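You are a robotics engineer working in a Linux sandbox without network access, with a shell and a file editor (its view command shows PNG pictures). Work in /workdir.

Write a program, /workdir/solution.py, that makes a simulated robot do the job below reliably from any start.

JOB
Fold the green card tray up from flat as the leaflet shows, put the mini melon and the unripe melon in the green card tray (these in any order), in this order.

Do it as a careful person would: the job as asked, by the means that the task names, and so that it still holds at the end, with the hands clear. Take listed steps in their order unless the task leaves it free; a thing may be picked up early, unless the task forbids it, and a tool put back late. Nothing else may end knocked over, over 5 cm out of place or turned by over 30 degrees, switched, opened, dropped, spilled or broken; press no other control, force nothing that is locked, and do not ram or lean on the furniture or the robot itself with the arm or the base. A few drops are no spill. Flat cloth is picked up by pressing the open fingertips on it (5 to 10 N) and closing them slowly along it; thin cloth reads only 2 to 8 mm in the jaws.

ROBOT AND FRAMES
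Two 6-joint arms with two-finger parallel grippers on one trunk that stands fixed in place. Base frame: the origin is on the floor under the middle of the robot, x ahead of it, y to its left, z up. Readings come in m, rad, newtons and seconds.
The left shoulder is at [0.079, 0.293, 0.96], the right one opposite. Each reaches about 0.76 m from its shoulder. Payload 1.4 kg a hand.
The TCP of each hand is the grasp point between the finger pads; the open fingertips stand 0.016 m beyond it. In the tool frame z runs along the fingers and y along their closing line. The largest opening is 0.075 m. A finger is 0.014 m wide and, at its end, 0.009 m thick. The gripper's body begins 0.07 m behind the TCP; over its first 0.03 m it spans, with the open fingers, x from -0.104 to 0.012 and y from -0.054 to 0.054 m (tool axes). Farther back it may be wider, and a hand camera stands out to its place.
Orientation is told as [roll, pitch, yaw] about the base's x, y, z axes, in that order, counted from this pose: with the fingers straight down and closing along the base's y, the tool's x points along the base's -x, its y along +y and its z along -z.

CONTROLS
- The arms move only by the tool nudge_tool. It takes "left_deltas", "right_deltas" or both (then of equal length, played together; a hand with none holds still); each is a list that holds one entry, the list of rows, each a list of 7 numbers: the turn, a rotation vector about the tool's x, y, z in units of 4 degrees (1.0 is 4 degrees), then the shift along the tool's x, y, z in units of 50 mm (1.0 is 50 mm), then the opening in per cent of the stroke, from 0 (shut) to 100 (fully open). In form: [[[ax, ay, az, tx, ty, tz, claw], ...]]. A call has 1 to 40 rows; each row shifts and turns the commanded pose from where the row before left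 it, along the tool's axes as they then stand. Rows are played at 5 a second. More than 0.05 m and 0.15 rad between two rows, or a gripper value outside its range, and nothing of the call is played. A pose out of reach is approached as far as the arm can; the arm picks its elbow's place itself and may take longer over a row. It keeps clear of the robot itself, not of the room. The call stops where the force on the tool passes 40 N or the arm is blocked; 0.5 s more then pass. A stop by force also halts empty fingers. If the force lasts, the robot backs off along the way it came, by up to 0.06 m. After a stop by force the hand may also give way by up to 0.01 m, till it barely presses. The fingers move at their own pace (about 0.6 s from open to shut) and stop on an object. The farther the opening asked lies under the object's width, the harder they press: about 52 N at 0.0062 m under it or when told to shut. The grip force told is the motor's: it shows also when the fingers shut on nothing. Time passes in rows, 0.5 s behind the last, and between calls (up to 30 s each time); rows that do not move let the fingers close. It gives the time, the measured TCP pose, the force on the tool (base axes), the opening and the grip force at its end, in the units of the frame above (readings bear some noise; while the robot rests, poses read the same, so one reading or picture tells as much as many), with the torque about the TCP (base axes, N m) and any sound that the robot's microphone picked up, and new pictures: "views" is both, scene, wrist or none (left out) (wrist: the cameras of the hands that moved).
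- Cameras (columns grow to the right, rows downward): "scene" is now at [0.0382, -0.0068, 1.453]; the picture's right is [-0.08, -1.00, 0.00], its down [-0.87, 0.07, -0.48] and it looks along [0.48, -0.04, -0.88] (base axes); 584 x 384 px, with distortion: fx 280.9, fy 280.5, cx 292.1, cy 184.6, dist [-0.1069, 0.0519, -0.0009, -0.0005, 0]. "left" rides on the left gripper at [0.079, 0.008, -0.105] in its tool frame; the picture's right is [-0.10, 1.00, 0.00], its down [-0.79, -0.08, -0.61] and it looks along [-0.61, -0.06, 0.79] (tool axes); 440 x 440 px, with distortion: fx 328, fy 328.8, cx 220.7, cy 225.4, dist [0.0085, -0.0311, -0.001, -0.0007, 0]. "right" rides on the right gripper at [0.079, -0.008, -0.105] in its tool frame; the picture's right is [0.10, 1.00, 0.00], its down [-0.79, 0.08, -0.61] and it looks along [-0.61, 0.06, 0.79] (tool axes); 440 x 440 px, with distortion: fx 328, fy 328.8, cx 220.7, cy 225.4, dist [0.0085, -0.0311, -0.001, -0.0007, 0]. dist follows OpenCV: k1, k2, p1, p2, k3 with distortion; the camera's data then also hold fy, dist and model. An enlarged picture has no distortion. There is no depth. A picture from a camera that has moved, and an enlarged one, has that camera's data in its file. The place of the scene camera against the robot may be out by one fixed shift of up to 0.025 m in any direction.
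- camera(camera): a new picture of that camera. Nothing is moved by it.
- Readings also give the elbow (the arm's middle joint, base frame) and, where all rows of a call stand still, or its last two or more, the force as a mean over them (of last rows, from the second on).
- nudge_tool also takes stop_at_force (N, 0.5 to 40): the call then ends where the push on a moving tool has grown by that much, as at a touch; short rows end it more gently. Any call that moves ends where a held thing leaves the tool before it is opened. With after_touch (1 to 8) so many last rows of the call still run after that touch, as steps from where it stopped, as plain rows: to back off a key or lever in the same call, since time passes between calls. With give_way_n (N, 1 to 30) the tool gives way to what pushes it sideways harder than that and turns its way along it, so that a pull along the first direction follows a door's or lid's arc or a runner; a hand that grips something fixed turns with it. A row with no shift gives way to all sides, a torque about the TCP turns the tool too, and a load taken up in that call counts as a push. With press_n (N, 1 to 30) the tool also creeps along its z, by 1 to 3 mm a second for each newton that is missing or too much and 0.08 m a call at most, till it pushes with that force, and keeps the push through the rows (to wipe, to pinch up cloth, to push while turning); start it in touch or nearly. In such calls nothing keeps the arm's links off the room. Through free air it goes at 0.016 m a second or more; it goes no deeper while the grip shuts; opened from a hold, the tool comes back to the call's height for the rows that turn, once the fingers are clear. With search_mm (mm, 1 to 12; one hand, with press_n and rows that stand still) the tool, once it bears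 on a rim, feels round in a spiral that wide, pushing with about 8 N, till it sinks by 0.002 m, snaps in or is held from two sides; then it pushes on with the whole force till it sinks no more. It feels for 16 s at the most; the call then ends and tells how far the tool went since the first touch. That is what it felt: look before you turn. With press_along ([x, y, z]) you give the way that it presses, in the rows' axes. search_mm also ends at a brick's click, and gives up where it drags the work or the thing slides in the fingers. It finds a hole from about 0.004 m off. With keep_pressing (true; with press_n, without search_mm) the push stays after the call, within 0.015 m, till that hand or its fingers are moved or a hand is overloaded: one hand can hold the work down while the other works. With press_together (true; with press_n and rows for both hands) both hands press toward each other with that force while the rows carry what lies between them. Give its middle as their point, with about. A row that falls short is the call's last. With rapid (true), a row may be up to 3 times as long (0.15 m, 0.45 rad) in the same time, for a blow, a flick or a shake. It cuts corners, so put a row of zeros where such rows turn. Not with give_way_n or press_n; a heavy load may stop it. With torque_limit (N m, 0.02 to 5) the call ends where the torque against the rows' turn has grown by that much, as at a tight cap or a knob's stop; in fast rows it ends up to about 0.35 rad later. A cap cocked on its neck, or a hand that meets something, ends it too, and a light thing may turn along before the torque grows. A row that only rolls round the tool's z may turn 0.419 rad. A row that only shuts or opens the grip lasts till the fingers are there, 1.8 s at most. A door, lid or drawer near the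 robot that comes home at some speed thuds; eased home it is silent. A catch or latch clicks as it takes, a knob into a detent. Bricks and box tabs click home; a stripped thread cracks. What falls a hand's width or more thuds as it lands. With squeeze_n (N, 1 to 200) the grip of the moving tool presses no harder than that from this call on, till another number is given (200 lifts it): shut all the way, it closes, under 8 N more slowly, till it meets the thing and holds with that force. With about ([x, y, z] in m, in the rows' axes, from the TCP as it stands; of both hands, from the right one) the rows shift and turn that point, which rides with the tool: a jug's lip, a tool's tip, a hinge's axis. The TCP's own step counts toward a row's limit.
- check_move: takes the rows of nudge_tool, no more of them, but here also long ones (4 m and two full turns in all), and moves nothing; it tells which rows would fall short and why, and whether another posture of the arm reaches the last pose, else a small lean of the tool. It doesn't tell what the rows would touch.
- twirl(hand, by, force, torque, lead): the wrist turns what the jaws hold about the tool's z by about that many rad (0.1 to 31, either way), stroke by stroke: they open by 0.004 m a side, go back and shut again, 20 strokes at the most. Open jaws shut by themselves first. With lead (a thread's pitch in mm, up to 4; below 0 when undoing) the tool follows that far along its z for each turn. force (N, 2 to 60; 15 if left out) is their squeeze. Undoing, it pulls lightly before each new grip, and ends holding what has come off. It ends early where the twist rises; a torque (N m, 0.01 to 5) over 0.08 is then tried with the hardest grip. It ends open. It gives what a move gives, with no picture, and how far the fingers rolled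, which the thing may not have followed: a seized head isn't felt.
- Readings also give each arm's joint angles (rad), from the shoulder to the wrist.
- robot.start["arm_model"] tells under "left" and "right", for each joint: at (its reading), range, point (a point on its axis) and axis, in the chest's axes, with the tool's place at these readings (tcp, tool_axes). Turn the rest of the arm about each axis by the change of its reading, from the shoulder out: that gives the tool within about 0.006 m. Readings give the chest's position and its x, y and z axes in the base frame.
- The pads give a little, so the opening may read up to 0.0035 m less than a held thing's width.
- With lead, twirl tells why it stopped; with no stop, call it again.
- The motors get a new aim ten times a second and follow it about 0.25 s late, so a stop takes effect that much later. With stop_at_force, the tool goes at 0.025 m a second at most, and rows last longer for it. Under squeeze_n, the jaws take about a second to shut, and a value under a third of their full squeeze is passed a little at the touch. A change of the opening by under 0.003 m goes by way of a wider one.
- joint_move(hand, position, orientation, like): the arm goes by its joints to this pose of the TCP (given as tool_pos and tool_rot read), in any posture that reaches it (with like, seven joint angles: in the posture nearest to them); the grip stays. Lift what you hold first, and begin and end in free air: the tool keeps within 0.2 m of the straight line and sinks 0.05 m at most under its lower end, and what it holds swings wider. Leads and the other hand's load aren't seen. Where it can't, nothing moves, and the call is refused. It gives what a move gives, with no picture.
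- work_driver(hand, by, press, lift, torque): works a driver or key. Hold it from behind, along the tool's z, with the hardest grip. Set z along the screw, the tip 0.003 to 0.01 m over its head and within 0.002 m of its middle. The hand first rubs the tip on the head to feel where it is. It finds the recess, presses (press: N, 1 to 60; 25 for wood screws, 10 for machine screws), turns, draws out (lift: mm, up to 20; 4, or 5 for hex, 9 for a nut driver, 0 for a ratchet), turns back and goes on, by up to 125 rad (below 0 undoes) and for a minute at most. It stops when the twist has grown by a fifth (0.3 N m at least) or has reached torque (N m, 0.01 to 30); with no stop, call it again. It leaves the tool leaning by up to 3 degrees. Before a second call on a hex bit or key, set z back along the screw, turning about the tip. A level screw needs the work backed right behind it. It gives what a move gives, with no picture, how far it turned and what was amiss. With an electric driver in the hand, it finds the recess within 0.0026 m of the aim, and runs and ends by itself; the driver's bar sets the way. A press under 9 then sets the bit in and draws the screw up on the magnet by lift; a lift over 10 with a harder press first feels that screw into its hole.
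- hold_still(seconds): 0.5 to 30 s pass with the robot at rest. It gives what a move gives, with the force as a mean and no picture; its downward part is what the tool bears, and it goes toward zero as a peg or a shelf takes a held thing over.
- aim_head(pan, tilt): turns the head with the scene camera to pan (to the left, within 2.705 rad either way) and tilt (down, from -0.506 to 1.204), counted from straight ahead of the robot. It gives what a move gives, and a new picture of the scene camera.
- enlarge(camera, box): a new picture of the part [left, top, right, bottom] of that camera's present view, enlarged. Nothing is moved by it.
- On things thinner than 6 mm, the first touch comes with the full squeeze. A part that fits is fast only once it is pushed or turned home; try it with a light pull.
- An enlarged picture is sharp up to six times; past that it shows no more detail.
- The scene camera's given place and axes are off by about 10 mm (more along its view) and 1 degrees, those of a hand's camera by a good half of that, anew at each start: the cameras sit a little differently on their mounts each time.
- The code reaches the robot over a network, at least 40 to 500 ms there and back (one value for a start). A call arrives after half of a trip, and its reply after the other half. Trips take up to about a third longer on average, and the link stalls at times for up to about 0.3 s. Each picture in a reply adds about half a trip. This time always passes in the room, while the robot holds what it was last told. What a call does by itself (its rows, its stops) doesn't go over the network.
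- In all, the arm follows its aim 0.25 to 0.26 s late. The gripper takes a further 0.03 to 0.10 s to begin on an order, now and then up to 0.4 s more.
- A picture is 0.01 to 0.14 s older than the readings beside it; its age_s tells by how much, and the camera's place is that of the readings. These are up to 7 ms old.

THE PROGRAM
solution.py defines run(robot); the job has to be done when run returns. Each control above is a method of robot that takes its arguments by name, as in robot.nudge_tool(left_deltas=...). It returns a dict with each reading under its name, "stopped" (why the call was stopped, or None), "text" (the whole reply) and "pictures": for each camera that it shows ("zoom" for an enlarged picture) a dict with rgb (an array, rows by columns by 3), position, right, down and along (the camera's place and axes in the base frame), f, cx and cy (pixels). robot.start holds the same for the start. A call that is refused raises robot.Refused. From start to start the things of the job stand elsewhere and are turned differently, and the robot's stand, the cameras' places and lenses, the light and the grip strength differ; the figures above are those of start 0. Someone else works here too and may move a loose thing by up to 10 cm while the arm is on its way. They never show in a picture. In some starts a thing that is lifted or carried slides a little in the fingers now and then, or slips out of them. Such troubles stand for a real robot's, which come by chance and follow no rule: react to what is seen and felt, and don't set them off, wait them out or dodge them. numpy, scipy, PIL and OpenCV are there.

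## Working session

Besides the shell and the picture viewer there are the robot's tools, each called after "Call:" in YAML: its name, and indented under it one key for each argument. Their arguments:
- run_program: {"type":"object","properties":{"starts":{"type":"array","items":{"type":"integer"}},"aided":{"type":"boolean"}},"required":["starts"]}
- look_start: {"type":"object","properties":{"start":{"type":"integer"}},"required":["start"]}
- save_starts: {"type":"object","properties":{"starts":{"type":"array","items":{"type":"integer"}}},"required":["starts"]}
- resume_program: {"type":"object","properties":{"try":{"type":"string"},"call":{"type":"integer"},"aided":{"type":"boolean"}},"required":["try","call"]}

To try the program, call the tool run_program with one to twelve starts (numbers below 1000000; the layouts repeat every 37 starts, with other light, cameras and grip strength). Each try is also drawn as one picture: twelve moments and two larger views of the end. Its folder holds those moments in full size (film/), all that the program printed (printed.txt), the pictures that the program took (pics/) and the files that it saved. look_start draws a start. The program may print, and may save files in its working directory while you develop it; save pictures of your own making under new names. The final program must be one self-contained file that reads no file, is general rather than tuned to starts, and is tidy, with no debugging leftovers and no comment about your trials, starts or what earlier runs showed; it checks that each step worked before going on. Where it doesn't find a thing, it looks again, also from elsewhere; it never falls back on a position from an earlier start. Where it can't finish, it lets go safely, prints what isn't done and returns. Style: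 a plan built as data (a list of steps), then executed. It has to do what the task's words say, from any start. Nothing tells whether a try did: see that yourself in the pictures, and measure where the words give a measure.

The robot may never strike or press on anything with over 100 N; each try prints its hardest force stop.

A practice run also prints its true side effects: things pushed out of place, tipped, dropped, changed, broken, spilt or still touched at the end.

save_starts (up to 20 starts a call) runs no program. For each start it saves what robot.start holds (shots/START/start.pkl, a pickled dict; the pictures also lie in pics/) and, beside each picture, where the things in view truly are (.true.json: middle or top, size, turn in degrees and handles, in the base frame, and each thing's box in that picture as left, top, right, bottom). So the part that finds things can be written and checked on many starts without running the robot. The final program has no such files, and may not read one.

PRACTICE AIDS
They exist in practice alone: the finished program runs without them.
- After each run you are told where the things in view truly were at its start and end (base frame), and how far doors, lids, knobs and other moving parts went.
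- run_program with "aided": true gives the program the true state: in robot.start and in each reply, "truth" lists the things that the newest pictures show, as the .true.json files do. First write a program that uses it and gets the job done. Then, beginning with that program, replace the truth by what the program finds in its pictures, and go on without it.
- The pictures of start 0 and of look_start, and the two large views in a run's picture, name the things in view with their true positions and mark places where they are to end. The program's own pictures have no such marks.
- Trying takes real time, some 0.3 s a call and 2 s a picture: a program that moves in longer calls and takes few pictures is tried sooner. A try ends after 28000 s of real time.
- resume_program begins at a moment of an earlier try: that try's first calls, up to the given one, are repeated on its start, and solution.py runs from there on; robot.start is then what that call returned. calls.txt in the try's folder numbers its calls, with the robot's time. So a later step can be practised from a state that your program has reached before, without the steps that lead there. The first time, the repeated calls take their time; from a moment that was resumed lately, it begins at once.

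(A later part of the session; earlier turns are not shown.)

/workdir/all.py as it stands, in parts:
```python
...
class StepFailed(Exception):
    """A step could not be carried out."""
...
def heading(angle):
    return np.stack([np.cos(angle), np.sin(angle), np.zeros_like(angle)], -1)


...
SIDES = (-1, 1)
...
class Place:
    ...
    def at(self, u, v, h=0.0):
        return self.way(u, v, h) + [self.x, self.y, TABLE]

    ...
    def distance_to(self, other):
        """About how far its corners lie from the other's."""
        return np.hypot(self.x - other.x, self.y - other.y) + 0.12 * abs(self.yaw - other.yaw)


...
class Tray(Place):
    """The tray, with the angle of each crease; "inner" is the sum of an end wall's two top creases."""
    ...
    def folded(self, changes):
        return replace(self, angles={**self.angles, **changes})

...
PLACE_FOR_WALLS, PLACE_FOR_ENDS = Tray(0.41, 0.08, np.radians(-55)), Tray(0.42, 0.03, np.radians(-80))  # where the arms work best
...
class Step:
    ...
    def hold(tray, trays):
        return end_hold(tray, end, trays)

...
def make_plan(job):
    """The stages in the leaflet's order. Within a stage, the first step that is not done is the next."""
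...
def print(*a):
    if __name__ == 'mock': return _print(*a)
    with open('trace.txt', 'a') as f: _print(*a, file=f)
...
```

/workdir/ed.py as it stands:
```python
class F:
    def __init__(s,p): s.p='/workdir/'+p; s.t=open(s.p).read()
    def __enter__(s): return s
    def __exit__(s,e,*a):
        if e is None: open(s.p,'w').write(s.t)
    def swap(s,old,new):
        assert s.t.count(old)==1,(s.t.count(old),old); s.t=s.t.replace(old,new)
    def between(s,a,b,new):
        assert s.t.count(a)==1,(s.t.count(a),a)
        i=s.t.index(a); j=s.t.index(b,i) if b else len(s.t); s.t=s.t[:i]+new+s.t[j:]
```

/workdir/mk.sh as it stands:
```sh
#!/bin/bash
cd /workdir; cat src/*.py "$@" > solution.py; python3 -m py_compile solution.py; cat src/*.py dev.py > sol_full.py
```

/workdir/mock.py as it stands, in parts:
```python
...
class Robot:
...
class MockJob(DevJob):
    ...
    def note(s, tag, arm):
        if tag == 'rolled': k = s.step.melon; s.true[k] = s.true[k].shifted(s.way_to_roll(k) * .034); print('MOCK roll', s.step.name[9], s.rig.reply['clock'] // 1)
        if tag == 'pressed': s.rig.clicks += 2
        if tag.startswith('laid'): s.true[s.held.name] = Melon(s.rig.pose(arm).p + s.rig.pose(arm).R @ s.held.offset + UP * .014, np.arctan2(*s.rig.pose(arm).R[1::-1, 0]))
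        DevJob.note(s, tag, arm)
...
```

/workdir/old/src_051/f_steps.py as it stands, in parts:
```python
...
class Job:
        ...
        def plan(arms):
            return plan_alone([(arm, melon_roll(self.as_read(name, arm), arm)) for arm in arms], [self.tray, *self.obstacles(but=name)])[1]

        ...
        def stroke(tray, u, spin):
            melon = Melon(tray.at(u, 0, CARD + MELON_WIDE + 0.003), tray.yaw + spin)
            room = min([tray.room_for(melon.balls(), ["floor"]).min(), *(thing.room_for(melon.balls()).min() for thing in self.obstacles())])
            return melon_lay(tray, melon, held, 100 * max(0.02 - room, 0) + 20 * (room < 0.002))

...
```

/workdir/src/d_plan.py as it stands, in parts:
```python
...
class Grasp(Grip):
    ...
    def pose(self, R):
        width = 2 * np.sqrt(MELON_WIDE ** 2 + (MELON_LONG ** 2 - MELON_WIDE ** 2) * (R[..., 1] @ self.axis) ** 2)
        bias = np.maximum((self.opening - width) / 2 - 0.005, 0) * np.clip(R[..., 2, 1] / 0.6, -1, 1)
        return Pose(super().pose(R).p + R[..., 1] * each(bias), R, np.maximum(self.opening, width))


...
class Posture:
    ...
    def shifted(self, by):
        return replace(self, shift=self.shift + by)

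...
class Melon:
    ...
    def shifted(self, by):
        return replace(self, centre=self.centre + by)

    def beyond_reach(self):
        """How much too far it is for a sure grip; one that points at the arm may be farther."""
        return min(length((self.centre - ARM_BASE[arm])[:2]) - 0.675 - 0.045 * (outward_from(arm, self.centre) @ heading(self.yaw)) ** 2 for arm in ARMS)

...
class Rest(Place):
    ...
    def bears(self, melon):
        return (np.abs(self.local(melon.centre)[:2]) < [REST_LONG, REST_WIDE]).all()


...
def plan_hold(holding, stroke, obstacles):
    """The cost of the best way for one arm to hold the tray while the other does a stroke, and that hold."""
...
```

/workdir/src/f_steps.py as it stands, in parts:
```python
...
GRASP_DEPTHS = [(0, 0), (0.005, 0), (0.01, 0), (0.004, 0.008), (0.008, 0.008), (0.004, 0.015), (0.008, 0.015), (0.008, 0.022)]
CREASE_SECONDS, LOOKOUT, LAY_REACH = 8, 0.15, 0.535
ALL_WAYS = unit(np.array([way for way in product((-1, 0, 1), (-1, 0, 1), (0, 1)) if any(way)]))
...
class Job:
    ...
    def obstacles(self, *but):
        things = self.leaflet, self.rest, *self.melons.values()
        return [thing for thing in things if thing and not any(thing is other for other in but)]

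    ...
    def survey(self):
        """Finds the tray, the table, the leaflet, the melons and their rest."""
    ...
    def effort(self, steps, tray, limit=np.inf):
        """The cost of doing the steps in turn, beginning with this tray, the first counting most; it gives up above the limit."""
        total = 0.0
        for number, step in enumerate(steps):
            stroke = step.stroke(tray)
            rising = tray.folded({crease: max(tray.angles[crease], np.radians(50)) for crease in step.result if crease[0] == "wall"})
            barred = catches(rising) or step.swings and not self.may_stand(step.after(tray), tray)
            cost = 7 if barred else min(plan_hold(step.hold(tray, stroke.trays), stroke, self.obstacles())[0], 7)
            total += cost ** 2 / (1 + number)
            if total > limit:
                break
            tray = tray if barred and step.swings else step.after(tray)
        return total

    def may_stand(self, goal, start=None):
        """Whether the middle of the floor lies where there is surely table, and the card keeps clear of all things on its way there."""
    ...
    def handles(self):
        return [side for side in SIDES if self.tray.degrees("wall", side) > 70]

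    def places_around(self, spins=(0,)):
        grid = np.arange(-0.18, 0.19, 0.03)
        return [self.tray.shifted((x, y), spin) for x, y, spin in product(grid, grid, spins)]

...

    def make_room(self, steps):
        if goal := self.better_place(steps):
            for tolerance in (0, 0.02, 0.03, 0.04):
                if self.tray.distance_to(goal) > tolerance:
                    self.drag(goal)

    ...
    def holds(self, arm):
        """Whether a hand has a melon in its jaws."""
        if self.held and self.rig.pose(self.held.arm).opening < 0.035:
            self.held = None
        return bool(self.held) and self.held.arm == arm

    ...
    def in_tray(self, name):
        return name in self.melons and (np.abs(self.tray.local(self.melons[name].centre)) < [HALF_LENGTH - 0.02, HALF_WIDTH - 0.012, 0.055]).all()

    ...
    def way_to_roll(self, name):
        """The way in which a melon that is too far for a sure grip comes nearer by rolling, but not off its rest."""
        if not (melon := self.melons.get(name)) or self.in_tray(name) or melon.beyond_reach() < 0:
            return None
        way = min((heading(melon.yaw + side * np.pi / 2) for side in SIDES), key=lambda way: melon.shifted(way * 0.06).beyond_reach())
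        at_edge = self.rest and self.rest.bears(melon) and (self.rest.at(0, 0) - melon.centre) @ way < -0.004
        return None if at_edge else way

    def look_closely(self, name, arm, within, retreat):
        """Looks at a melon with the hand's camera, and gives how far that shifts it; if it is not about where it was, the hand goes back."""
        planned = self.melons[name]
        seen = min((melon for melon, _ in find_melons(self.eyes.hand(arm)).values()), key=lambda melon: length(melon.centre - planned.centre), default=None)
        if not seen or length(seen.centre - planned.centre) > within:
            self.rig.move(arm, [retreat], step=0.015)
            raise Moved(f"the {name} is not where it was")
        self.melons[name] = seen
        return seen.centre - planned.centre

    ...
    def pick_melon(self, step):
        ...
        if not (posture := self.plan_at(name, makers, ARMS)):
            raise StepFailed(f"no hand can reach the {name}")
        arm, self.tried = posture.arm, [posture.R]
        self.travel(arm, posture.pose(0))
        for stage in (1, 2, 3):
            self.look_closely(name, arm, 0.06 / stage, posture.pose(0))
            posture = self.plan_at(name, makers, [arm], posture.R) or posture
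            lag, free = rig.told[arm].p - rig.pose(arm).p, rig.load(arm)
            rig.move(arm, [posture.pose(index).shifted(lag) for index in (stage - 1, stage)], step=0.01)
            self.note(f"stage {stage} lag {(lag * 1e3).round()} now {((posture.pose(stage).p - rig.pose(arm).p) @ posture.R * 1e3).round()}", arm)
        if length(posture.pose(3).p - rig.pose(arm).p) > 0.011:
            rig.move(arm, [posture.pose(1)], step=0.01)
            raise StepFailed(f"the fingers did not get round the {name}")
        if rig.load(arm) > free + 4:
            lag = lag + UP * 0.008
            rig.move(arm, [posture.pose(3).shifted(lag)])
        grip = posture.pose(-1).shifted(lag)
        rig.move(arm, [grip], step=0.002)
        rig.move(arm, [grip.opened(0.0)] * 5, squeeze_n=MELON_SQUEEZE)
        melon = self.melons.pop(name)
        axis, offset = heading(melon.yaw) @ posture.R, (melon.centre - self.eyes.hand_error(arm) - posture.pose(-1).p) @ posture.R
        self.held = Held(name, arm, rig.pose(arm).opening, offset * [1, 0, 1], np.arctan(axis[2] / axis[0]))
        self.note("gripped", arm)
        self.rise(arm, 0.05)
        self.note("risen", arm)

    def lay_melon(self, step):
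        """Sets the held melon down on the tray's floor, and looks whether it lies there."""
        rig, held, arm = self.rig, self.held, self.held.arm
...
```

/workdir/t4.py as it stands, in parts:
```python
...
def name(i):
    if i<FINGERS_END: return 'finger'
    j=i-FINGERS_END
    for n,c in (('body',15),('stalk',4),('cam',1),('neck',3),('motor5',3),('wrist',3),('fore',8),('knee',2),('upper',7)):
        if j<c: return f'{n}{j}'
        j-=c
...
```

```bash
cd /workdir && python3 tr.py 054 72 "pick up" | cut -c1-700 | head -8;  python3 tr.py 054 74,79,39,46,59,64,88 "pick up" | grep pick | grep -oE "(grasp [^;]*; stage 3[^;]*;( gripped[^;]*;)?|!!.*)" | sed -E 's/ [rl] \[[^]]*\] F/ F/g'
```

```text
--- 72
#529 1096s pick up mini melon; melons m [.657 -.23 .771] off [10 9 -1] 1 u [.755 -.247 .771] off [11 11 -1] -0; grasp r 5/0 tilt 25 slope 17 cam -.3 skew 2; close [3 -7 6] off [14 2 5] 3; grasp r 5/0 tilt 25 slope 17 cam -.3 skew 4; stage 1 lag [2 1 2] now [2 4 2] r [322 202 91] F[-2 -9 -0] w72.8; close [3 -0 -1] off [17 2 4] 2; grasp r 5/0 tilt 25 slope 17 cam -.3 skew 4; stage 2 lag [-2 1 -2] now [2 1 -1] r [316 214 62] F[-0 -7 -0] w72.8; close [3 2 -3] off [20 4 1] 3; grasp r 5/0 tilt 25 slope 21 cam -.2 skew 7; stage 3 lag [-3 -1 -2] now [-0 -1 1] r [311 225 35] F[0 -5 1] w72.8; gripped r [312 221 31] F[1 6 1] w53.4; risen r [312 224 111] F[-2 -9 -0] w53.4
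#540 1142s lay mini melon in tray; aim r s.38W off 12mm E+-+6 E+++5; !! tray is not seen clearly; aim l W++4 E+-+6 E+++5
#550 1150s lay mini melon in tray; aim r E+-+6 E+++5; laid -10 r [35 -1 13] F[-1 1 11] w53.4; aim r W++5 E+-+6 E+++5; melons m [.388 -.042 .772] off [6 1 2] 4 u [.755 -.247 .772] off [11 11 -0] -0
#570 1179s roll unripe melon nearer; melons m [.388 -.042 .772] off [6 1 2] 3 u [.755 -.247 .771] off [11 11 -1] -0; roll r 0/27 tilt 64 slope 63 cam .1 skew 2; close [6 -16 2] off [17 -5 2] 4; roll r 0/26 tilt 64 slope 63 cam .1 skew 5; rolled r [341 247 93] F[0 1 4] w.2; melons m [.388 -.042 .772] off [6 1 2] 4 u [.721 -.242 .771] off [11 10 -1] 1
#578 1199s pick up unripe melon; melons m [.388 -.041 .771] off [6 2 1] 2 u [.721 -.242 .771] off [11 10 -1] 2; grasp r 10/0 tilt 30 slope 29 cam .1 skew 4; close [2 -13 5] off [13 -3 4] 2; grasp r 10/0 tilt 30 slope 29 cam .1 skew 5; stage 1 lag [4 1 -1] now [-1 -4 -1] r [347 240 95] F[-2 -9 0] w75.1; close [2 -0 -1] off [15 -3 3] 1; grasp r 10/0 tilt 30 slope 29 cam .1 skew 5; stage 2 lag [-1 1 -2] now [-1 -0 -0] r [349 251 70] F[-2 -9 0] w75.1; close [2 4 -1] off [16 1 3] 3; grasp r 10/0 tilt 30 slope 29 cam .1 skew 6; stage 3 lag [-1 -0 -2] now [-4 -18 18] r [351 274 69] F[3 -7 21] w74.5; !! fingers did not get round unripe melon; aim l E+-+6 E+++5
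#595 1246s pick up unripe melon; melons m [.388 -.041 .771] off [6 2 1] 3 u [.721 -.242 .771] off [11 10 -1] 1; grasp r 10/0 tilt 30 slope 29 cam .1 skew 4; close [2 -12 5] off [13 -2 4] 2; grasp r 10/0 tilt 30 slope 29 cam .1 skew 5; stage 1 lag [3 -0 -1] now [-1 -4 0] r [344 242 96] F[-2 -8 0] w74.9; close [1 1 -1] off [14 -1 4] 2; grasp r 10/0 tilt 30 slope 29 cam .1 skew 5; stage 2 lag [-1 -1 -3] now [0 3 0] r [344 251 69] F[-2 -10 1] w74.9; close [2 2 -2] off [16 1 2] 2; grasp r 10/0 tilt 30 slope 29 cam .1 skew 5; stage 3 lag [2 -1 -2] now [-6 -29 25] r [352 282 80] F[7 -10 32] w74.3; !! fingers did not get round unripe melon; aim l E+-+6 E+++5
#612 1288s pick up unripe melon; melons m [.388 -.042 .771] off [6 1 1] 4 u [.723 -.241 .771] off [11 10 -1] 2; grasp r 5/0 tilt 38 slope 32 cam .3 skew 3; close [0 -13 6] off [11 -3 6] 1; grasp r 10/0 tilt 30 slope 29 cam .1 skew 3; stage 1 lag [1 1 1] now [-3 -3 2] r [343 238 99] F[-2 -9 1] w74.9; close [3 4 -3] off [14 1 3] 2; grasp r 10/0 tilt 30 slope 29 cam .1 skew 4; stage 2 lag [-1 -1 -3] now [1 0 0] r [344 255 69] F[-2 -7 1] w74.9; close [4 -0 -1] off [18 1 2] 2; grasp r 10/0 tilt 30 slope 29 cam .1 skew 4; stage 3 lag [-0 0 -3] now [-7 -30 25] r [351 287 82] F[5 -9 32] w74.4; STOP #621 row1 r 44N; !! right hand was stopped: row1 r 44N; STOP #624 row3 r 40N; aim l s.80W off 11mm E+-
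grasp r 5/0 tilt 22 slope 21 cam .1 skew 15; stage 3 lag [2 -1 -1] now [-1 -1 -0] F[-2 2 -1] w75.0; gripped F[2 -4 1] w53.6;
grasp r 10/0 tilt 36 slope 36 cam .0 skew 4; stage 3 lag [1 -2 -2] now [-2 3 2] F[3 -10 4] w74.6; gripped F[-3 4 0] w53.8;
grasp r 5/0 tilt 32 slope 25 cam -.3 skew 7; stage 3 lag [-0 0 -2] now [1 -1 5] F[-2 -9 8] w75.0; gripped F[-1 -6 -0] w52.6;
grasp r 10/0 tilt 36 slope 35 cam .1 skew 6; stage 3 lag [-1 -1 -3] now [-1 -0 1] F[0 -4 0] w74.9; gripped F[-1 -0 0] w53.8;
grasp r 0/0 tilt 18 slope 7 cam -.3 skew 1; stage 3 lag [1 -1 -1] now [-1 -1 2] F[0 -8 3] w75.1; gripped F[-1 -5 1] w52.7;
grasp r 5/0 tilt 22 slope 21 cam .1 skew 3; stage 3 lag [3 -1 0] now [1 3 0] F[-0 5 -0] w74.0; gripped F[-1 -5 1] w52.7;
grasp r 5/0 tilt 36 slope 0 cam -.6 skew 0; stage 3 lag [-1 -1 -3] now [-1 0 -1] F[1 -9 2] w75.2; gripped F[0 -0 3] w53.3;
grasp r 0/0 tilt 41 slope 0 cam -.7 skew 12; stage 3 lag [-0 -0 -3] now [0 1 -1] F[3 -9 2] w73.0; gripped F[1 -6 -1] w55.7;
grasp r 0/0 tilt 41 slope 10 cam -.6 skew 13; stage 3 lag [-2 1 -2] now [0 1 2] F[-2 -10 5] w73.1; gripped F[-0 -5 2] w54.5;
grasp r 4/8 tilt 48 slope 13 cam -.7 skew 3; stage 3 lag [-1 -0 -3] now [2 0 1] F[0 1 2] w75.0; gripped F[-1 -5 1] w57.0;
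grasp r 5/0 tilt 48 slope 13 cam -.7 skew 5; stage 3 lag [-0 -1 -2] now [1 1 1] F[5 -9 1] w75.0; gripped F[-2 5 1] w52.8;
grasp r 5/0 tilt 54 slope 18 cam -.8 skew 17; stage 3 lag [-2 0 -1] now [2 -1 1] F[-2 4 0] w73.7; gripped F[2 -4 1] w53.0;
grasp r 8/8 tilt 60 slope 25 cam -.8 skew 4; stage 3 lag [-1 -3 -2] now [4 -0 -2] F[-2 7 0] w74.4; gripped F[-3 8 0] w56.2;
!! no hand can reach unripe melon; aim l E-++7 E+-+6 E+++4 O++4
!! no hand can reach unripe melon; aim l E-++7 E+-+6 E+++4 O++4
!! no hand can reach unripe melon; aim l E-++7 E+-+6 E+++4 O++4
!! no hand can reach unripe melon; aim l E-++7 E+-+6 E+++4 O++4
!! no hand can reach unripe melon; aim l E-++7 E+-+6 E+++4 O++4
!! no hand can reach unripe melon; aim l E-++7 E+-+6 E+++4 O++4; Stopped: could not pick up unripe melon Not done: put melons in tray.
```

```bash
cd /workdir && python3 - <<'E'
from ed import F
with F('src/d_plan.py') as f:
    f.swap("(self.opening - width) / 2 - 0.005, 0)","(self.opening - width) / 2 - 0.008, 0)")
with F('src/f_steps.py') as f:
    f.between('''        if not (melon := self.melons.get(name)) or self.in_tray(name)''','''    def look_closely(''','''        if not (melon := self.melons.get(name)) or self.in_tray(name):
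            return None
        way = min((heading(melon.yaw + side * np.pi / 2) for side in SIDES), key=lambda way: melon.shifted(way * 0.06).beyond_reach())
        gain = melon.beyond_reach() - melon.shifted(way * 0.06).beyond_reach()
        at_edge = self.rest and self.rest.bears(melon) and (self.rest.at(0, 0) - melon.centre) @ way < -0.028
        return None if at_edge or melon.beyond_reach() < -gain / 5 else way

''')
    f.swap("for index in (stage - 1, stage)], step=0.01)","for index in (stage - 1, stage)], step=0.013 - 0.003 * stage)")
    f.swap('''        self.note("risen", arm)
''','''        self.note("risen", arm)
        if not self.holds(arm):
            raise StepFailed(f"the {name} is not in the jaws")
''')
E
./mk.sh dev.py && timeout 570 python3 mock.py 13 6 26 14
```

```text
13 (0.297,0.147,-58)  484s cpu 52 costs 2 4 5 3 inf inf inf inf 3 1 4 1 0 1 inf inf inf inf to (0.327,0.027,-78) W ; ! turn in the near ear of the left end: the arms cannot reach that part of the tray ; ! square the near ear of the left end: the arms cannot reach that part of the tray ; Stopped: could not turn in the near ear of the left end. Not done: close the left end; bring the tray within reach; put the melons in the tray.
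6 (0.481,0.207,-82)  769s cpu 186 costs 2 4 2 2 3 1 2 2 3 1 1 1 0 0 1 to (0.451,0.147,-82) W ; to (0.395,0.137,-85) W ; to (0.395,0.077,-85) W
26 (0.473,0.189,-79)  739s cpu 217 costs 2 4 3 2 3 1 2 1 3 0 0 1 0 0 1 to (0.443,0.159,-79) W ; to (0.390,0.089,-85) W
14 (0.303,0.242,-56)  796s cpu 122 costs 2 2 2 4 2 3 1 3 1 0 1 0 0 1 to (0.393,0.122,-56) W ; to (0.393,0.092,-76) W ; to (0.363,0.122,-76) W ; MOCK roll u 702.0 ; MOCK roll u 724.0 ; MOCK roll u 747.0
```

```bash
cd /workdir && cat > t46.py <<'E'
import sys; sys.argv=sys.argv[:1]
from mock import *
R=Robot(13); job=MockJob(R); job.survey(); plan=make_plan(job)
print(job.leaflet, job.rest)
job.tray=Tray(.327,.027,np.radians(-78)).folded({('wall',-1):1.5,('wall',1):1.5})
steps=[s for s in plan[1][1] if s.name.startswith('turn')]
for yaw in (-108,-98,-88,-78,-68,-58,-48,-38,-28):
    print(yaw)
    for x in (.39,.36,.33,.30):
        row=[]
        for y in (.09,.06,.03,0,-.03,-.06,-.09):
            t=replace(job.tray,x=x,y=y,yaw=np.radians(yaw))
            row.append(''.join(f"{min(job.effort([s],t)**.5,7):.0f}" for s in steps) if job.may_stand(t) else '  . ')
        print('  ',x,*row)
E
timeout 500 python3 t46.py
```

```text
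Traceback (most recent call last):
  File "/workdir/t46.py", line 3, in <module>
    R=Robot(13); job=MockJob(R); job.survey(); plan=make_plan(job)
      ^^^^^
NameError: name 'Robot' is not defined
```

```bash
cd /workdir && sed -i "s/^from mock import \*/exec(open('mock.py').read().split(\"if __name__ == '__main__'\")[0])/" t46.py && timeout 500 python3 t46.py
```

```text
   melons m [ 0.548 -0.157  0.772] u [ 0.553 -0.058  0.772]
leaflet [0.411 0.27 ] 45 False
Leaflet(foot=array([0.411, 0.27 , 0.74 ]), back=array([0.707, 0.707, 0.   ])) Rest(x=np.float64(0.5505), y=np.float64(-0.1075), yaw=np.float64(1.5203341527780407))
-108
   0.39   .    .    .    .    .    .    . 
   0.36   .    .    .    .    .    .    . 
   0.33   .    .    .    .    .    .    . 
   0.3   .    .    .    .    .    .    . 
-98
   0.39   .    .    .    .    .    .    . 
   0.36   .    .    .    .    .    .    . 
   0.33   .    .    .    .    .    .    . 
   0.3   .    .    .    .    .    .    . 
-88
   0.39   .    .    .    .    .    .    . 
   0.36   .    .    .    .    .    .    . 
   0.33   .    .    .    .    .    .    . 
   0.3   .    .    .    .    .    .    . 
-78
   0.39   .    .    .    .    .    .    . 
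   0.36   .    .    .  3312 3212   .    . 
   0.33   .    .  7212 7212   .    .    . 
   0.3   .  7212 7212   .    .    .    . 
-68
   0.39   .    .    .    .    .    .    . 
   0.36   .    .    .    .    .    .    . 
   0.33   .    .    .    .    .    .    . 
   0.3   .    .    .    .    .    .    . 
-58
   0.39   .    .    .    .    .    .    . 
   0.36   .    .    .    .    .    .    . 
   0.33   .    .    .    .    .    .    . 
   0.3   .    .    .    .    .    .    . 
-48
   0.39   .    .    .    .    .    .    . 
   0.36   .    .    .    .    .    .    . 
   0.33   .    .    .    .    .    .    . 
   0.3   .    .    .    .    .    .    . 
-38
   0.39   .    .    .    .    .    .    . 
   0.36   .    .    .    .    .    .    . 
   0.33   .    .    .    .    .    .    . 
   0.3   .    .    .    .    .    .    . 
-28
   0.39   .    .    .    .    .    .    . 
   0.36   .    .    .    .    .    .    . 
   0.33   .    .    .    .    .    .    . 
   0.3   .    .    .    .    .    .    . 
```

```bash
cd /workdir && python3 - <<'E'
from ed import F
with F('src/f_steps.py') as f:
    f.between('''    def places_around(self''','''    def make_room(''','''    def places_around(self, spins=(0,), fineness=1):
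        grid = np.arange(-0.18, 0.19, 0.03) / fineness
        return [self.tray.shifted((x, y), np.radians(spin) / fineness) for x, y, spin in product(grid, grid, spins)]

    def better_place(self, steps):
        """If the arms cannot do the first of these steps well where the tray is, a better place for all of them.
        If they cannot do it at all, and no place is found, the search is made finer."""
        tray, goal = self.tray, None
        if (first := self.effort(steps[:1], tray)) < 2.7 ** 2:
            return None
        least = self.effort(steps, tray) - 3
        handy = PLACE_FOR_ENDS if len(self.handles()) == 2 else PLACE_FOR_WALLS
        for fineness in (1, 2.5):
            places = sorted(self.places_around(range(-70, 71, 10) if self.handles() else [0], fineness),
                            key=lambda place: place.distance_to(handy) + 0.5 * place.distance_to(tray))
            better = (place for place in islice(filter(self.may_stand, places), 120) if self.effort(steps[:1], place) < first - 1)
            for place in islice(better, 20):
                toll = 20 * place.distance_to(tray)
                if (effort := self.effort(steps, place, least - toll) + toll) < least:
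                    least, goal = effort, place
            if goal or first < HOPELESS ** 2:
                break
        return goal

''')
    f.swap("cost = 7 if barred else min(plan_hold(step.hold(tray, stroke.trays), stroke, self.obstacles())[0], 7)","cost = HOPELESS if barred else min(plan_hold(step.hold(tray, stroke.trays), stroke, self.obstacles())[0], HOPELESS)")
    f.swap("CREASE_SECONDS, LOOKOUT, LAY_REACH = 8, 0.15, 0.535","CREASE_SECONDS, LOOKOUT, LAY_REACH, HOPELESS = 8, 0.15, 0.535, 7")
E
./mk.sh dev.py && timeout 400 python3 mock.py 13 25; cp -r src old/src_056
```

```text
13 (0.297,0.147,-58)  732s cpu 139 costs 2 4 5 3 2 3 1 3 0 0 1 0 0 1 to (0.327,0.027,-78) W ; to (0.363,-0.021,-86) 
25 (0.274,0.144,-77)  764s cpu 336 costs 2 1 1 2 3 1 2 1 3 0 0 1 0 0 1 to (0.394,-0.006,-77)  ; to (0.373,0.015,-55) W ; to (0.313,0.045,-75) W ; to (0.373,0.045,-85) W
```

```bash
cd /workdir && ./mk.sh dev.py && (nohup nice -n 19 python3 mock.py 0 2 4 5 7 9 15 16 18 19 21 22 23 24 27 29 30 31 32 33 34 36 1 8 > mock_all.txt 2>&1 &) ; (nohup sh -c 'sleep 600; top -b -n 1 | head -15' > top.txt 2>&1 &); sleep 3; echo ok
```

```text
ok
```

Call:
run_program:
  starts: [124,125,146,117,137,121,122,128,114,123,131,139]
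  aided: true

```text
start 124: the program ran to its end; ended at 353 s after 194 calls; force stops 3, the hardest at 42 N; side effects: none; picture: runs/056_start124/film.png
truly, at the start (base frame, m): green card tray middle [0.297, 0.147, 0.741], turned -58.0 degrees; mini melon middle [0.548, -0.157, 0.772], turned -2.0 degrees; green card tray inside top [0.301, 0.149, 0.743], turned -58.0 degrees; unripe melon middle [0.553, -0.058, 0.772], turned 178.0 degrees; green card tray back wall middle [0.382, 0.201, 0.741], turned to 0.0 degrees (shut 90.0, open 0.0); green card tray front wall middle [0.212, 0.093, 0.741], turned to 0.0 degrees (shut 90.0, open 0.0); green card tray left outer wall middle [0.214, 0.278, 0.741], turned to 0.0 degrees (shut 90.0, open 0.0); green card tray left back ear middle [0.3, 0.328, 0.741], turned to 0.0 degrees (shut 90.0, open 0.0); green card tray left wall top middle [0.196, 0.308, 0.741], turned to 0.0 degrees (shut 90.0, open 0.0); leaflet middle [0.479, 0.338, 0.873], turned -45.0 degrees; green card tray left inner wall middle [0.177, 0.337, 0.741], turned to 0.0 degrees (shut 90.0, open 0.0); green card tray right outer wall middle [0.38, 0.016, 0.741], turned to 0.0 degrees (shut 90.0, open 0.0); green card tray right back ear middle [0.462, 0.073, 0.741], turned to 0.0 degrees (shut 90.0, open 0.0); green card tray right front ear middle [0.294, -0.034, 0.741], turned to 0.0 degrees (shut 90.0, open 0.0); green card tray right wall top middle [0.399, -0.013, 0.741], turned to 0.0 degrees (shut 90.0, open 0.0); green card tray right inner wall middle [0.417, -0.042, 0.741], turned to 0.0 degrees (shut 90.0, open 0.0)
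truly, at the end (base frame, m): green card tray middle [0.298, 0.144, 0.741], turned -57.0 degrees; mini melon middle [0.548, -0.157, 0.772], turned -2.0 degrees; green card tray inside top [0.301, 0.146, 0.743], turned -57.0 degrees; unripe melon middle [0.553, -0.058, 0.772], turned 178.0 degrees; leaflet middle [0.479, 0.338, 0.873], turned -45.0 degrees; green card tray left back ear middle [0.299, 0.324, 0.748], turned to -0.0 degrees (shut 90.0, open 0.0); green card tray left inner wall middle [0.176, 0.332, 0.742], turned to -0.0 degrees (shut 90.0, open 0.0); green card tray left wall top middle [0.195, 0.303, 0.742], turned to -0.0 degrees (shut 90.0, open 0.0); green card tray left outer wall middle [0.214, 0.274, 0.742], turned to 0.0 degrees (shut 90.0, open 0.0); green card tray back wall middle [0.382, 0.198, 0.749], turned to 13.2 degrees (shut 90.0, open 0.0); green card tray right front ear middle [0.3, -0.035, 0.757], turned to -0.4 degrees (shut 90.0, open 0.0); green card tray right inner wall middle [0.419, -0.045, 0.742], turned to -0.0 degrees (shut 90.0, open 0.0); green card tray right wall top middle [0.401, -0.016, 0.742], turned to -0.0 degrees (shut 90.0, open 0.0); melon rest middle [0.55, -0.107, 0.744], turned -2.0 degrees
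truly, parts that move: green card tray back wall turns from 90 (shut) to 0 (open) degrees: 0 at the start, 0 to 37 on the way, 13.2 at the end; green card tray front wall turns from 90 (shut) to 0 (open) degrees: 0 at the start, 0 to 61.2 on the way, 31.3 at the end; green card tray left outer wall turns from 90 (shut) to 0 (open) degrees: 0 at the start, 0 to 0 on the way, 0 at the end; green card tray left back ear turns from 90 (shut) to 0 (open) degrees: 0 at the start, 0 to 0 on the way, -0 at the end; green card tray left wall top turns from 90 (shut) to 0 (open) degrees: 0 at the start, 0 to 0 on the way, -0 at the end; green card tray left inner wall turns from 90 (shut) to 0 (open) degrees: 0 at the start, 0 to 0 on the way, -0 at the end; green card tray right outer wall turns from 90 (shut) to 0 (open) degrees: 0 at the start, 0 to 0.2 on the way, 0.1 at the end; green card tray right back ear turns from 90 (shut) to 0 (open) degrees: 0 at the start, 0 to 0 on the way, -0 at the end

start 125: the program ran to its end; ended at 1441 s after 682 calls; force stops 0; side effects: none; picture: runs/056_start125/film.png
truly, at the start (base frame, m): green card tray middle [0.303, 0.242, 0.741], turned -56.0 degrees; mini melon middle [0.719, -0.007, 0.772], turned -29.0 degrees; green card tray inside top [0.306, 0.244, 0.743], turned -56.0 degrees; unripe melon middle [0.769, 0.079, 0.772], turned 151.0 degrees; green card tray back wall middle [0.386, 0.299, 0.741], turned to 0.0 degrees (shut 90.0, open 0.0); green card tray front wall middle [0.22, 0.185, 0.741], turned to 0.0 degrees (shut 90.0, open 0.0); green card tray right outer wall middle [0.391, 0.114, 0.741], turned to 0.0 degrees (shut 90.0, open 0.0); green card tray right back ear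 middle [0.47, 0.173, 0.741], turned to 0.0 degrees (shut 90.0, open 0.0); green card tray right front ear middle [0.306, 0.061, 0.741], turned to 0.0 degrees (shut 90.0, open 0.0); green card tray left outer wall middle [0.216, 0.37, 0.741], turned to 0.0 degrees (shut 90.0, open 0.0); green card tray right wall top middle [0.41, 0.085, 0.741], turned to 0.0 degrees (shut 90.0, open 0.0); green card tray left back ear middle [0.3, 0.423, 0.741], turned to 0.0 degrees (shut 90.0, open 0.0); leaflet middle [0.539, 0.374, 0.873], turned -47.0 degrees; green card tray left wall top middle [0.196, 0.399, 0.741], turned to 0.0 degrees (shut 90.0, open 0.0); green card tray right inner wall middle [0.43, 0.057, 0.741], turned to 0.0 degrees (shut 90.0, open 0.0); green card tray left inner wall middle [0.177, 0.427, 0.741], turned to 0.0 degrees (shut 90.0, open 0.0)
truly, at the end (base frame, m): green card tray middle [0.381, 0.079, 0.741], turned -88.0 degrees; mini melon middle [0.382, 0.025, 0.77], turned 82.0 degrees; green card tray inside top [0.385, 0.079, 0.743], turned -88.0 degrees; unripe melon middle [0.77, 0.081, 0.772], turned 150.0 degrees; green card tray left wall top middle [0.377, 0.199, 0.805], turned to 89.1 degrees (shut 90.0, open 0.0); green card tray right wall top middle [0.385, -0.041, 0.805], turned to 81.7 degrees (shut 90.0, open 0.0); green card tray left outer wall middle [0.376, 0.203, 0.773], turned to 89.6 degrees (shut 90.0, open 0.0); green card tray left inner wall middle [0.377, 0.195, 0.774], turned to 90.3 degrees (shut 90.0, open 0.0); green card tray right outer wall middle [0.385, -0.044, 0.773], turned to 89.6 degrees (shut 90.0, open 0.0); green card tray right inner wall middle [0.385, -0.037, 0.774], turned to 97.6 degrees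 (shut 90.0, open 0.0); leaflet middle [0.634, 0.343, 0.873], turned -50.0 degrees
truly, parts that move: green card tray back wall turns from 90 (shut) to 0 (open) degrees: 0 at the start, 0 to 152.7 on the way, 88.1 at the end; green card tray front wall turns from 90 (shut) to 0 (open) degrees: 0 at the start, 0 to 140.5 on the way, 91.1 at the end; green card tray right outer wall turns from 90 (shut) to 0 (open) degrees: 0 at the start, 0 to 90.5 on the way, 89.6 at the end; green card tray right back ear turns from 90 (shut) to 0 (open) degrees: 0 at the start, -50.9 to 160.9 on the way, 89.6 at the end; green card tray right front ear turns from 90 (shut) to 0 (open) degrees: 0 at the start, -6.4 to 160.4 on the way, 89.6 at the end; green card tray left outer wall turns from 90 (shut) to 0 (open) degrees: 0 at the start, -0.5 to 90.4 on the way, 89.6 at the end; green card tray right wall top turns from 90 (shut) to 0 (open) degrees: 0 at the start, 0 to 98.1 on the way, 81.7 at the end; green card tray left back ear turns from 90 (shut) to 0 (open) degrees: 0 at the start, -50.9 to 156.6 on the way, 89.7 at the end

start 146: the program ran to its end; ended at 686 s after 326 calls; force stops 0; side effects: none; picture: runs/056_start146/film.png
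truly, at the start (base frame, m): green card tray middle [0.451, -0.001, 0.741], turned -31.0 degrees; mini melon middle [0.647, -0.239, 0.772], turned -100.0 degrees; green card tray inside top [0.453, 0.003, 0.743], turned -31.0 degrees; unripe melon middle [0.744, -0.258, 0.772], turned 80.0 degrees; green card tray left outer wall middle [0.318, 0.079, 0.741], turned to 0.0 degrees (shut 90.0, open 0.0); green card tray left wall top middle [0.288, 0.096, 0.741], turned to 0.0 degrees (shut 90.0, open 0.0); green card tray left inner wall middle [0.258, 0.114, 0.741], turned to 0.0 degrees (shut 90.0, open 0.0); green card tray left back ear middle [0.372, 0.162, 0.741], turned to 0.0 degrees (shut 90.0, open 0.0); green card tray left front ear middle [0.271, -0.009, 0.741], turned to 0.0 degrees (shut 90.0, open 0.0); green card tray front wall middle [0.4, -0.087, 0.741], turned to 0.0 degrees (shut 90.0, open 0.0); green card tray back wall middle [0.502, 0.086, 0.741], turned to 0.0 degrees (shut 90.0, open 0.0); green card tray right front ear middle [0.53, -0.163, 0.741], turned to 0.0 degrees (shut 90.0, open 0.0); green card tray right outer wall middle [0.584, -0.08, 0.741], turned to 0.0 degrees (shut 90.0, open 0.0); leaflet middle [0.644, 0.204, 0.873], turned -44.0 degrees; green card tray right wall top middle [0.614, -0.097, 0.741], turned to 0.0 degrees (shut 90.0, open 0.0); green card tray right inner wall middle [0.644, -0.115, 0.741], turned to 0.0 degrees (shut 90.0, open 0.0)
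truly, at the end (base frame, m): green card tray middle [0.368, -0.054, 0.741], turned -69.0 degrees; mini melon middle [0.647, -0.239, 0.772], turned -100.0 degrees; green card tray inside top [0.372, -0.053, 0.743], turned -69.0 degrees; unripe melon middle [0.744, -0.258, 0.772], turned 80.0 degrees; green card tray right front ear middle [0.374, -0.178, 0.773], turned to 93.7 degrees (shut 90.0, open 0.0); green card tray right wall top middle [0.436, -0.231, 0.742], turned to -0.0 degrees (shut 90.0, open 0.0); green card tray right inner wall middle [0.448, -0.263, 0.742], turned to -0.0 degrees (shut 90.0, open 0.0); green card tray right outer wall middle [0.423, -0.199, 0.742], turned to 0.0 degrees (shut 90.0, open 0.0); green card tray front wall middle [0.303, -0.079, 0.773], turned to 88.2 degrees (shut 90.0, open 0.0); green card tray right back ear middle [0.503, -0.161, 0.769], turned to -26.6 degrees (shut 90.0, open 0.0); green card tray back wall middle [0.437, -0.028, 0.773], turned to 80.8 degrees (shut 90.0, open 0.0); green card tray left inner wall middle [0.288, 0.155, 0.742], turned to -0.0 degrees (shut 90.0, open 0.0); green card tray left wall top middle [0.3, 0.123, 0.742], turned to -0.0 degrees (shut 90.0, open 0.0)
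truly, parts that move: green card tray left outer wall turns from 90 (shut) to 0 (open) degrees: 0 at the start, 0 to 0.2 on the way, 0.2 at the end; green card tray left wall top turns from 90 (shut) to 0 (open) degrees: 0 at the start, 0 to 0 on the way, -0 at the end; green card tray left inner wall turns from 90 (shut) to 0 (open) degrees: 0 at the start, 0 to 0 on the way, -0 at the end; green card tray left back ear turns from 90 (shut) to 0 (open) degrees: 0 at the start, -53.8 to 162.2 on the way, 96.4 at the end; green card tray left front ear turns from 90 (shut) to 0 (open) degrees: 0 at the start, -32.5 to 152.4 on the way, 90.3 at the end; green card tray front wall turns from 90 (shut) to 0 (open) degrees: 0 at the start, 0 to 148.1 on the way, 88.2 at the end; green card tray back wall turns from 90 (shut) to 0 (open) degrees: 0 at the start, 0 to 153.6 on the way, 80.8 at the end; green card tray right front ear turns from 90 (shut) to 0 (open) degrees: 0 at the start, -32.5 to 159.6 on the way, 93.7 at the end

start 117: the program ran to its end; ended at 1337 s after 712 calls; force stops 0; side effects: none; picture: runs/056_start117/film.png
truly, at the start (base frame, m): green card tray middle [0.481, 0.207, 0.741], turned -82.0 degrees; mini melon middle [0.519, -0.167, 0.772], turned -165.0 degrees; green card tray inside top [0.485, 0.208, 0.743], turned -82.0 degrees; unripe melon middle [0.544, -0.263, 0.772], turned 15.0 degrees; green card tray front wall middle [0.382, 0.194, 0.741], turned to 0.0 degrees (shut 90.0, open 0.0); green card tray right front ear middle [0.403, 0.044, 0.741], turned to 0.0 degrees (shut 90.0, open 0.0); green card tray right inner wall middle [0.511, -0.015, 0.741], turned to 0.0 degrees (shut 90.0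, open 0.0); melon rest middle [0.532, -0.215, 0.744], turned -165.0 degrees; green card tray right wall top middle [0.507, 0.019, 0.741], turned to 0.0 degrees (shut 90.0, open 0.0); green card tray right outer wall middle [0.502, 0.054, 0.741], turned to 0.0 degrees (shut 90.0, open 0.0); green card tray left front ear middle [0.363, 0.343, 0.741], turned to 0.0 degrees (shut 90.0, open 0.0); green card tray left outer wall middle [0.46, 0.361, 0.741], turned to 0.0 degrees (shut 90.0, open 0.0); green card tray back wall middle [0.581, 0.221, 0.741], turned to 0.0 degrees (shut 90.0, open 0.0); green card tray left wall top middle [0.456, 0.395, 0.741], turned to 0.0 degrees (shut 90.0, open 0.0); green card tray right back ear middle [0.6, 0.071, 0.741], turned to 0.0 degrees (shut 90.0, open 0.0); green card tray left inner wall middle [0.451, 0.429, 0.741], turned to 0.0 degrees (shut 90.0, open 0.0)
truly, at the end (base frame, m): green card tray middle [0.388, 0.078, 0.741], turned -89.0 degrees; mini melon middle [0.394, 0.017, 0.77], turned -151.0 degrees; green card tray inside top [0.392, 0.078, 0.743], turned -89.0 degrees; unripe melon middle [0.385, 0.129, 0.77], turned 41.0 degrees; green card tray left wall top middle [0.386, 0.198, 0.804], turned to 90.7 degrees (shut 90.0, open 0.0); green card tray right wall top middle [0.389, -0.043, 0.805], turned to 88.4 degrees (shut 90.0, open 0.0); green card tray left outer wall middle [0.386, 0.201, 0.773], turned to 89.6 degrees (shut 90.0, open 0.0); green card tray left inner wall middle [0.386, 0.194, 0.773], turned to 88.7 degrees (shut 90.0, open 0.0); green card tray right outer wall middle [0.389, -0.046, 0.773], turned to 89.6 degrees (shut 90.0, open 0.0); melon rest middle [0.532, -0.215, 0.744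], turned -165.0 degrees; green card tray right inner wall middle [0.389, -0.039, 0.774], turned to 90.9 degrees (shut 90.0, open 0.0); green card tray right back ear middle [0.427, -0.042, 0.772], turned to 89.6 degrees (shut 90.0, open 0.0)
truly, parts that move: green card tray front wall turns from 90 (shut) to 0 (open) degrees: 0 at the start, 0 to 144.1 on the way, 91.2 at the end; green card tray right front ear turns from 90 (shut) to 0 (open) degrees: 0 at the start, -16.6 to 158.6 on the way, 89.6 at the end; green card tray right inner wall turns from 90 (shut) to 0 (open) degrees: 0 at the start, -1 to 113.3 on the way, 90.9 at the end; green card tray right wall top turns from 90 (shut) to 0 (open) degrees: 0 at the start, -1.4 to 98.8 on the way, 88.4 at the end; green card tray right outer wall turns from 90 (shut) to 0 (open) degrees: 0 at the start, 0 to 90.6 on the way, 89.6 at the end; green card tray left front ear turns from 90 (shut) to 0 (open) degrees: 0 at the start, -21.4 to 149.7 on the way, 89.6 at the end; green card tray left outer wall turns from 90 (shut) to 0 (open) degrees: 0 at the start, 0 to 90.5 on the way, 89.6 at the end; green card tray back wall turns from 90 (shut) to 0 (open) degrees: 0 at the start, 0 to 153.8 on the way, 89.4 at the end

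start 137: the program ran to its end; ended at 1188 s after 557 calls; force stops 0; side effects: none; picture: runs/056_start137/film.png
truly, at the start (base frame, m): green card tray middle [0.473, 0.188, 0.741], turned -79.0 degrees; mini melon middle [0.625, -0.246, 0.772], turned 39.0 degrees; green card tray inside top [0.477, 0.189, 0.743], turned -79.0 degrees; unripe melon middle [0.564, -0.169, 0.772], turned -141.0 degrees; green card tray right front ear middle [0.404, 0.022, 0.741], turned to 0.0 degrees (shut 90.0, open 0.0); green card tray right inner wall middle [0.515, -0.032, 0.741], turned to 0.0 degrees (shut 90.0, open 0.0); green card tray right wall top middle [0.509, 0.002, 0.741], turned to 0.0 degrees (shut 90.0, open 0.0); green card tray right outer wall middle [0.502, 0.036, 0.741], turned to 0.0 degrees (shut 90.0, open 0.0); green card tray left front ear middle [0.347, 0.318, 0.741], turned to 0.0 degrees (shut 90.0, open 0.0); green card tray left inner wall middle [0.431, 0.409, 0.741], turned to 0.0 degrees (shut 90.0, open 0.0); green card tray left wall top middle [0.437, 0.375, 0.741], turned to 0.0 degrees (shut 90.0, open 0.0); green card tray left outer wall middle [0.444, 0.341, 0.741], turned to 0.0 degrees (shut 90.0, open 0.0); green card tray front wall middle [0.374, 0.17, 0.741], turned to 0.0 degrees (shut 90.0, open 0.0); melon rest middle [0.594, -0.208, 0.744], turned 39.0 degrees; green card tray right back ear middle [0.599, 0.059, 0.741], turned to 0.0 degrees (shut 90.0, open 0.0); green card tray left back ear middle [0.542, 0.355, 0.741], turned to 0.0 degrees (shut 90.0, open 0.0)
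truly, at the end (base frame, m): green card tray middle [0.383, 0.07, 0.741], turned -86.0 degrees; mini melon middle [0.392, 0.007, 0.77], turned 131.0 degrees; green card tray inside top [0.387, 0.07, 0.743], turned -86.0 degrees; unripe melon middle [0.376, 0.127, 0.77], turned -65.0 degrees; green card tray right wall top middle [0.391, -0.05, 0.805], turned to 89.3 degrees (shut 90.0, open 0.0); green card tray left wall top middle [0.374, 0.19, 0.805], turned to 87.1 degrees (shut 90.0, open 0.0); green card tray right front ear middle [0.354, -0.052, 0.771], turned to 89.6 degrees (shut 90.0, open 0.0); green card tray right outer wall middle [0.391, -0.053, 0.773], turned to 89.6 degrees (shut 90.0, open 0.0); green card tray right inner wall middle [0.391, -0.046, 0.774], turned to 90.1 degrees (shut 90.0, open 0.0); green card tray left outer wall middle [0.374, 0.193, 0.773], turned to 89.6 degrees (shut 90.0, open 0.0); green card tray left inner wall middle [0.375, 0.186, 0.774], turned to 92.2 degrees (shut 90.0, open 0.0); melon rest middle [0.594, -0.208, 0.744], turned 39.0 degrees
truly, parts that move: green card tray right front ear turns from 90 (shut) to 0 (open) degrees: 0 at the start, -16.7 to 165.8 on the way, 89.6 at the end; green card tray right inner wall turns from 90 (shut) to 0 (open) degrees: 0 at the start, -0.3 to 110.8 on the way, 90.1 at the end; green card tray right wall top turns from 90 (shut) to 0 (open) degrees: 0 at the start, -0.7 to 98.9 on the way, 89.3 at the end; green card tray right outer wall turns from 90 (shut) to 0 (open) degrees: 0 at the start, 0 to 90.6 on the way, 89.6 at the end; green card tray left front ear turns from 90 (shut) to 0 (open) degrees: 0 at the start, -21.4 to 157.4 on the way, 89.9 at the end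; green card tray left inner wall turns from 90 (shut) to 0 (open) degrees: 0 at the start, -0.5 to 110.3 on the way, 92.2 at the end; green card tray left wall top turns from 90 (shut) to 0 (open) degrees: 0 at the start, -0.1 to 98.9 on the way, 87.1 at the end; green card tray left outer wall turns from 90 (shut) to 0 (open) degrees: 0 at the start, 0 to 90.5 on the way, 89.6 at the end

start 121: the program ran to its end; ended at 629 s after 330 calls; force stops 0; side effects: none; picture: runs/056_start121/film.png
truly, at the start (base frame, m): green card tray middle [0.463, 0.218, 0.741], turned -101.0 degrees; mini melon middle [0.446, -0.29, 0.772], turned -38.0 degrees; green card tray inside top [0.467, 0.217, 0.743], turned -101.0 degrees; unripe melon middle [0.509, -0.213, 0.772], turned 142.0 degrees; green card tray right inner wall middle [0.421, -0.002, 0.741], turned to 0.0 degrees (shut 90.0, open 0.0); green card tray right wall top middle [0.427, 0.031, 0.741], turned to 0.0 degrees (shut 90.0, open 0.0); green card tray right front ear middle [0.337, 0.088, 0.741], turned to 0.0 degrees (shut 90.0, open 0.0); green card tray right outer wall middle [0.434, 0.066, 0.741], turned to 0.0 degrees (shut 90.0, open 0.0); melon rest middle [0.477, -0.251, 0.744], turned -38.0 degrees; green card tray left front ear middle [0.394, 0.385, 0.741], turned to 0.0 degrees (shut 90.0, open 0.0); green card tray right back ear middle [0.532, 0.051, 0.741], turned to 0.0 degrees (shut 90.0, open 0.0); green card tray left inner wall middle [0.505, 0.438, 0.741], turned to 0.0 degrees (shut 90.0, open 0.0); green card tray left wall top middle [0.499, 0.404, 0.741], turned to 0.0 degrees (shut 90.0, open 0.0); green card tray left outer wall middle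 [0.492, 0.37, 0.741], turned to 0.0 degrees (shut 90.0, open 0.0); green card tray front wall middle [0.364, 0.237, 0.741], turned to 0.0 degrees (shut 90.0, open 0.0); green card tray back wall middle [0.562, 0.199, 0.741], turned to 0.0 degrees (shut 90.0, open 0.0)
truly, at the end (base frame, m): green card tray middle [0.406, 0.074, 0.742], turned -98.0 degrees; mini melon middle [0.446, -0.29, 0.772], turned -38.0 degrees; green card tray inside top [0.41, 0.073, 0.743], turned -98.0 degrees; unripe melon middle [0.509, -0.213, 0.772], turned 142.0 degrees; melon rest middle [0.477, -0.251, 0.744], turned -38.0 degrees; green card tray right inner wall middle [0.374, -0.148, 0.742], turned to -0.0 degrees (shut 90.0, open 0.0); green card tray left inner wall middle [0.439, 0.296, 0.742], turned to -0.0 degrees (shut 90.0, open 0.0); green card tray left front ear middle [0.33, 0.238, 0.742], turned to 0.0 degrees (shut 90.0, open 0.0); green card tray right wall top middle [0.379, -0.114, 0.742], turned to -0.0 degrees (shut 90.0, open 0.0); green card tray left wall top middle [0.434, 0.262, 0.742], turned to -0.0 degrees (shut 90.0, open 0.0); green card tray right outer wall middle [0.384, -0.079, 0.742], turned to 0.0 degrees (shut 90.0, open 0.0); green card tray left outer wall middle [0.429, 0.227, 0.742], turned to 0.0 degrees (shut 90.0, open 0.0); green card tray right front ear middle [0.286, -0.061, 0.742], turned to -0.0 degrees (shut 90.0, open 0.0); green card tray right back ear middle [0.483, -0.09, 0.742], turned to 0.1 degrees (shut 90.0, open 0.0)
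truly, parts that move: green card tray right inner wall turns from 90 (shut) to 0 (open) degrees: 0 at the start, 0 to 0 on the way, -0 at the end; green card tray right wall top turns from 90 (shut) to 0 (open) degrees: 0 at the start, 0 to 0 on the way, -0 at the end; green card tray right front ear turns from 90 (shut) to 0 (open) degrees: 0 at the start, 0 to 0 on the way, -0 at the end; green card tray right outer wall turns from 90 (shut) to 0 (open) degrees: 0 at the start, 0 to 0.3 on the way, 0 at the end; green card tray left front ear turns from 90 (shut) to 0 (open) degrees: 0 at the start, 0 to 0 on the way, 0 at the end; green card tray right back ear turns from 90 (shut) to 0 (open) degrees: 0 at the start, 0 to 0.1 on the way, 0.1 at the end; green card tray left inner wall turns from 90 (shut) to 0 (open) degrees: 0 at the start, 0 to 0 on the way, -0 at the end; green card tray left wall top turns from 90 (shut) to 0 (open) degrees: 0 at the start, 0 to 0 on the way, -0 at the end

start 122: the program ran to its end; ended at 1081 s after 554 calls; force stops 0; side effects: none; picture: runs/056_start122/film.png
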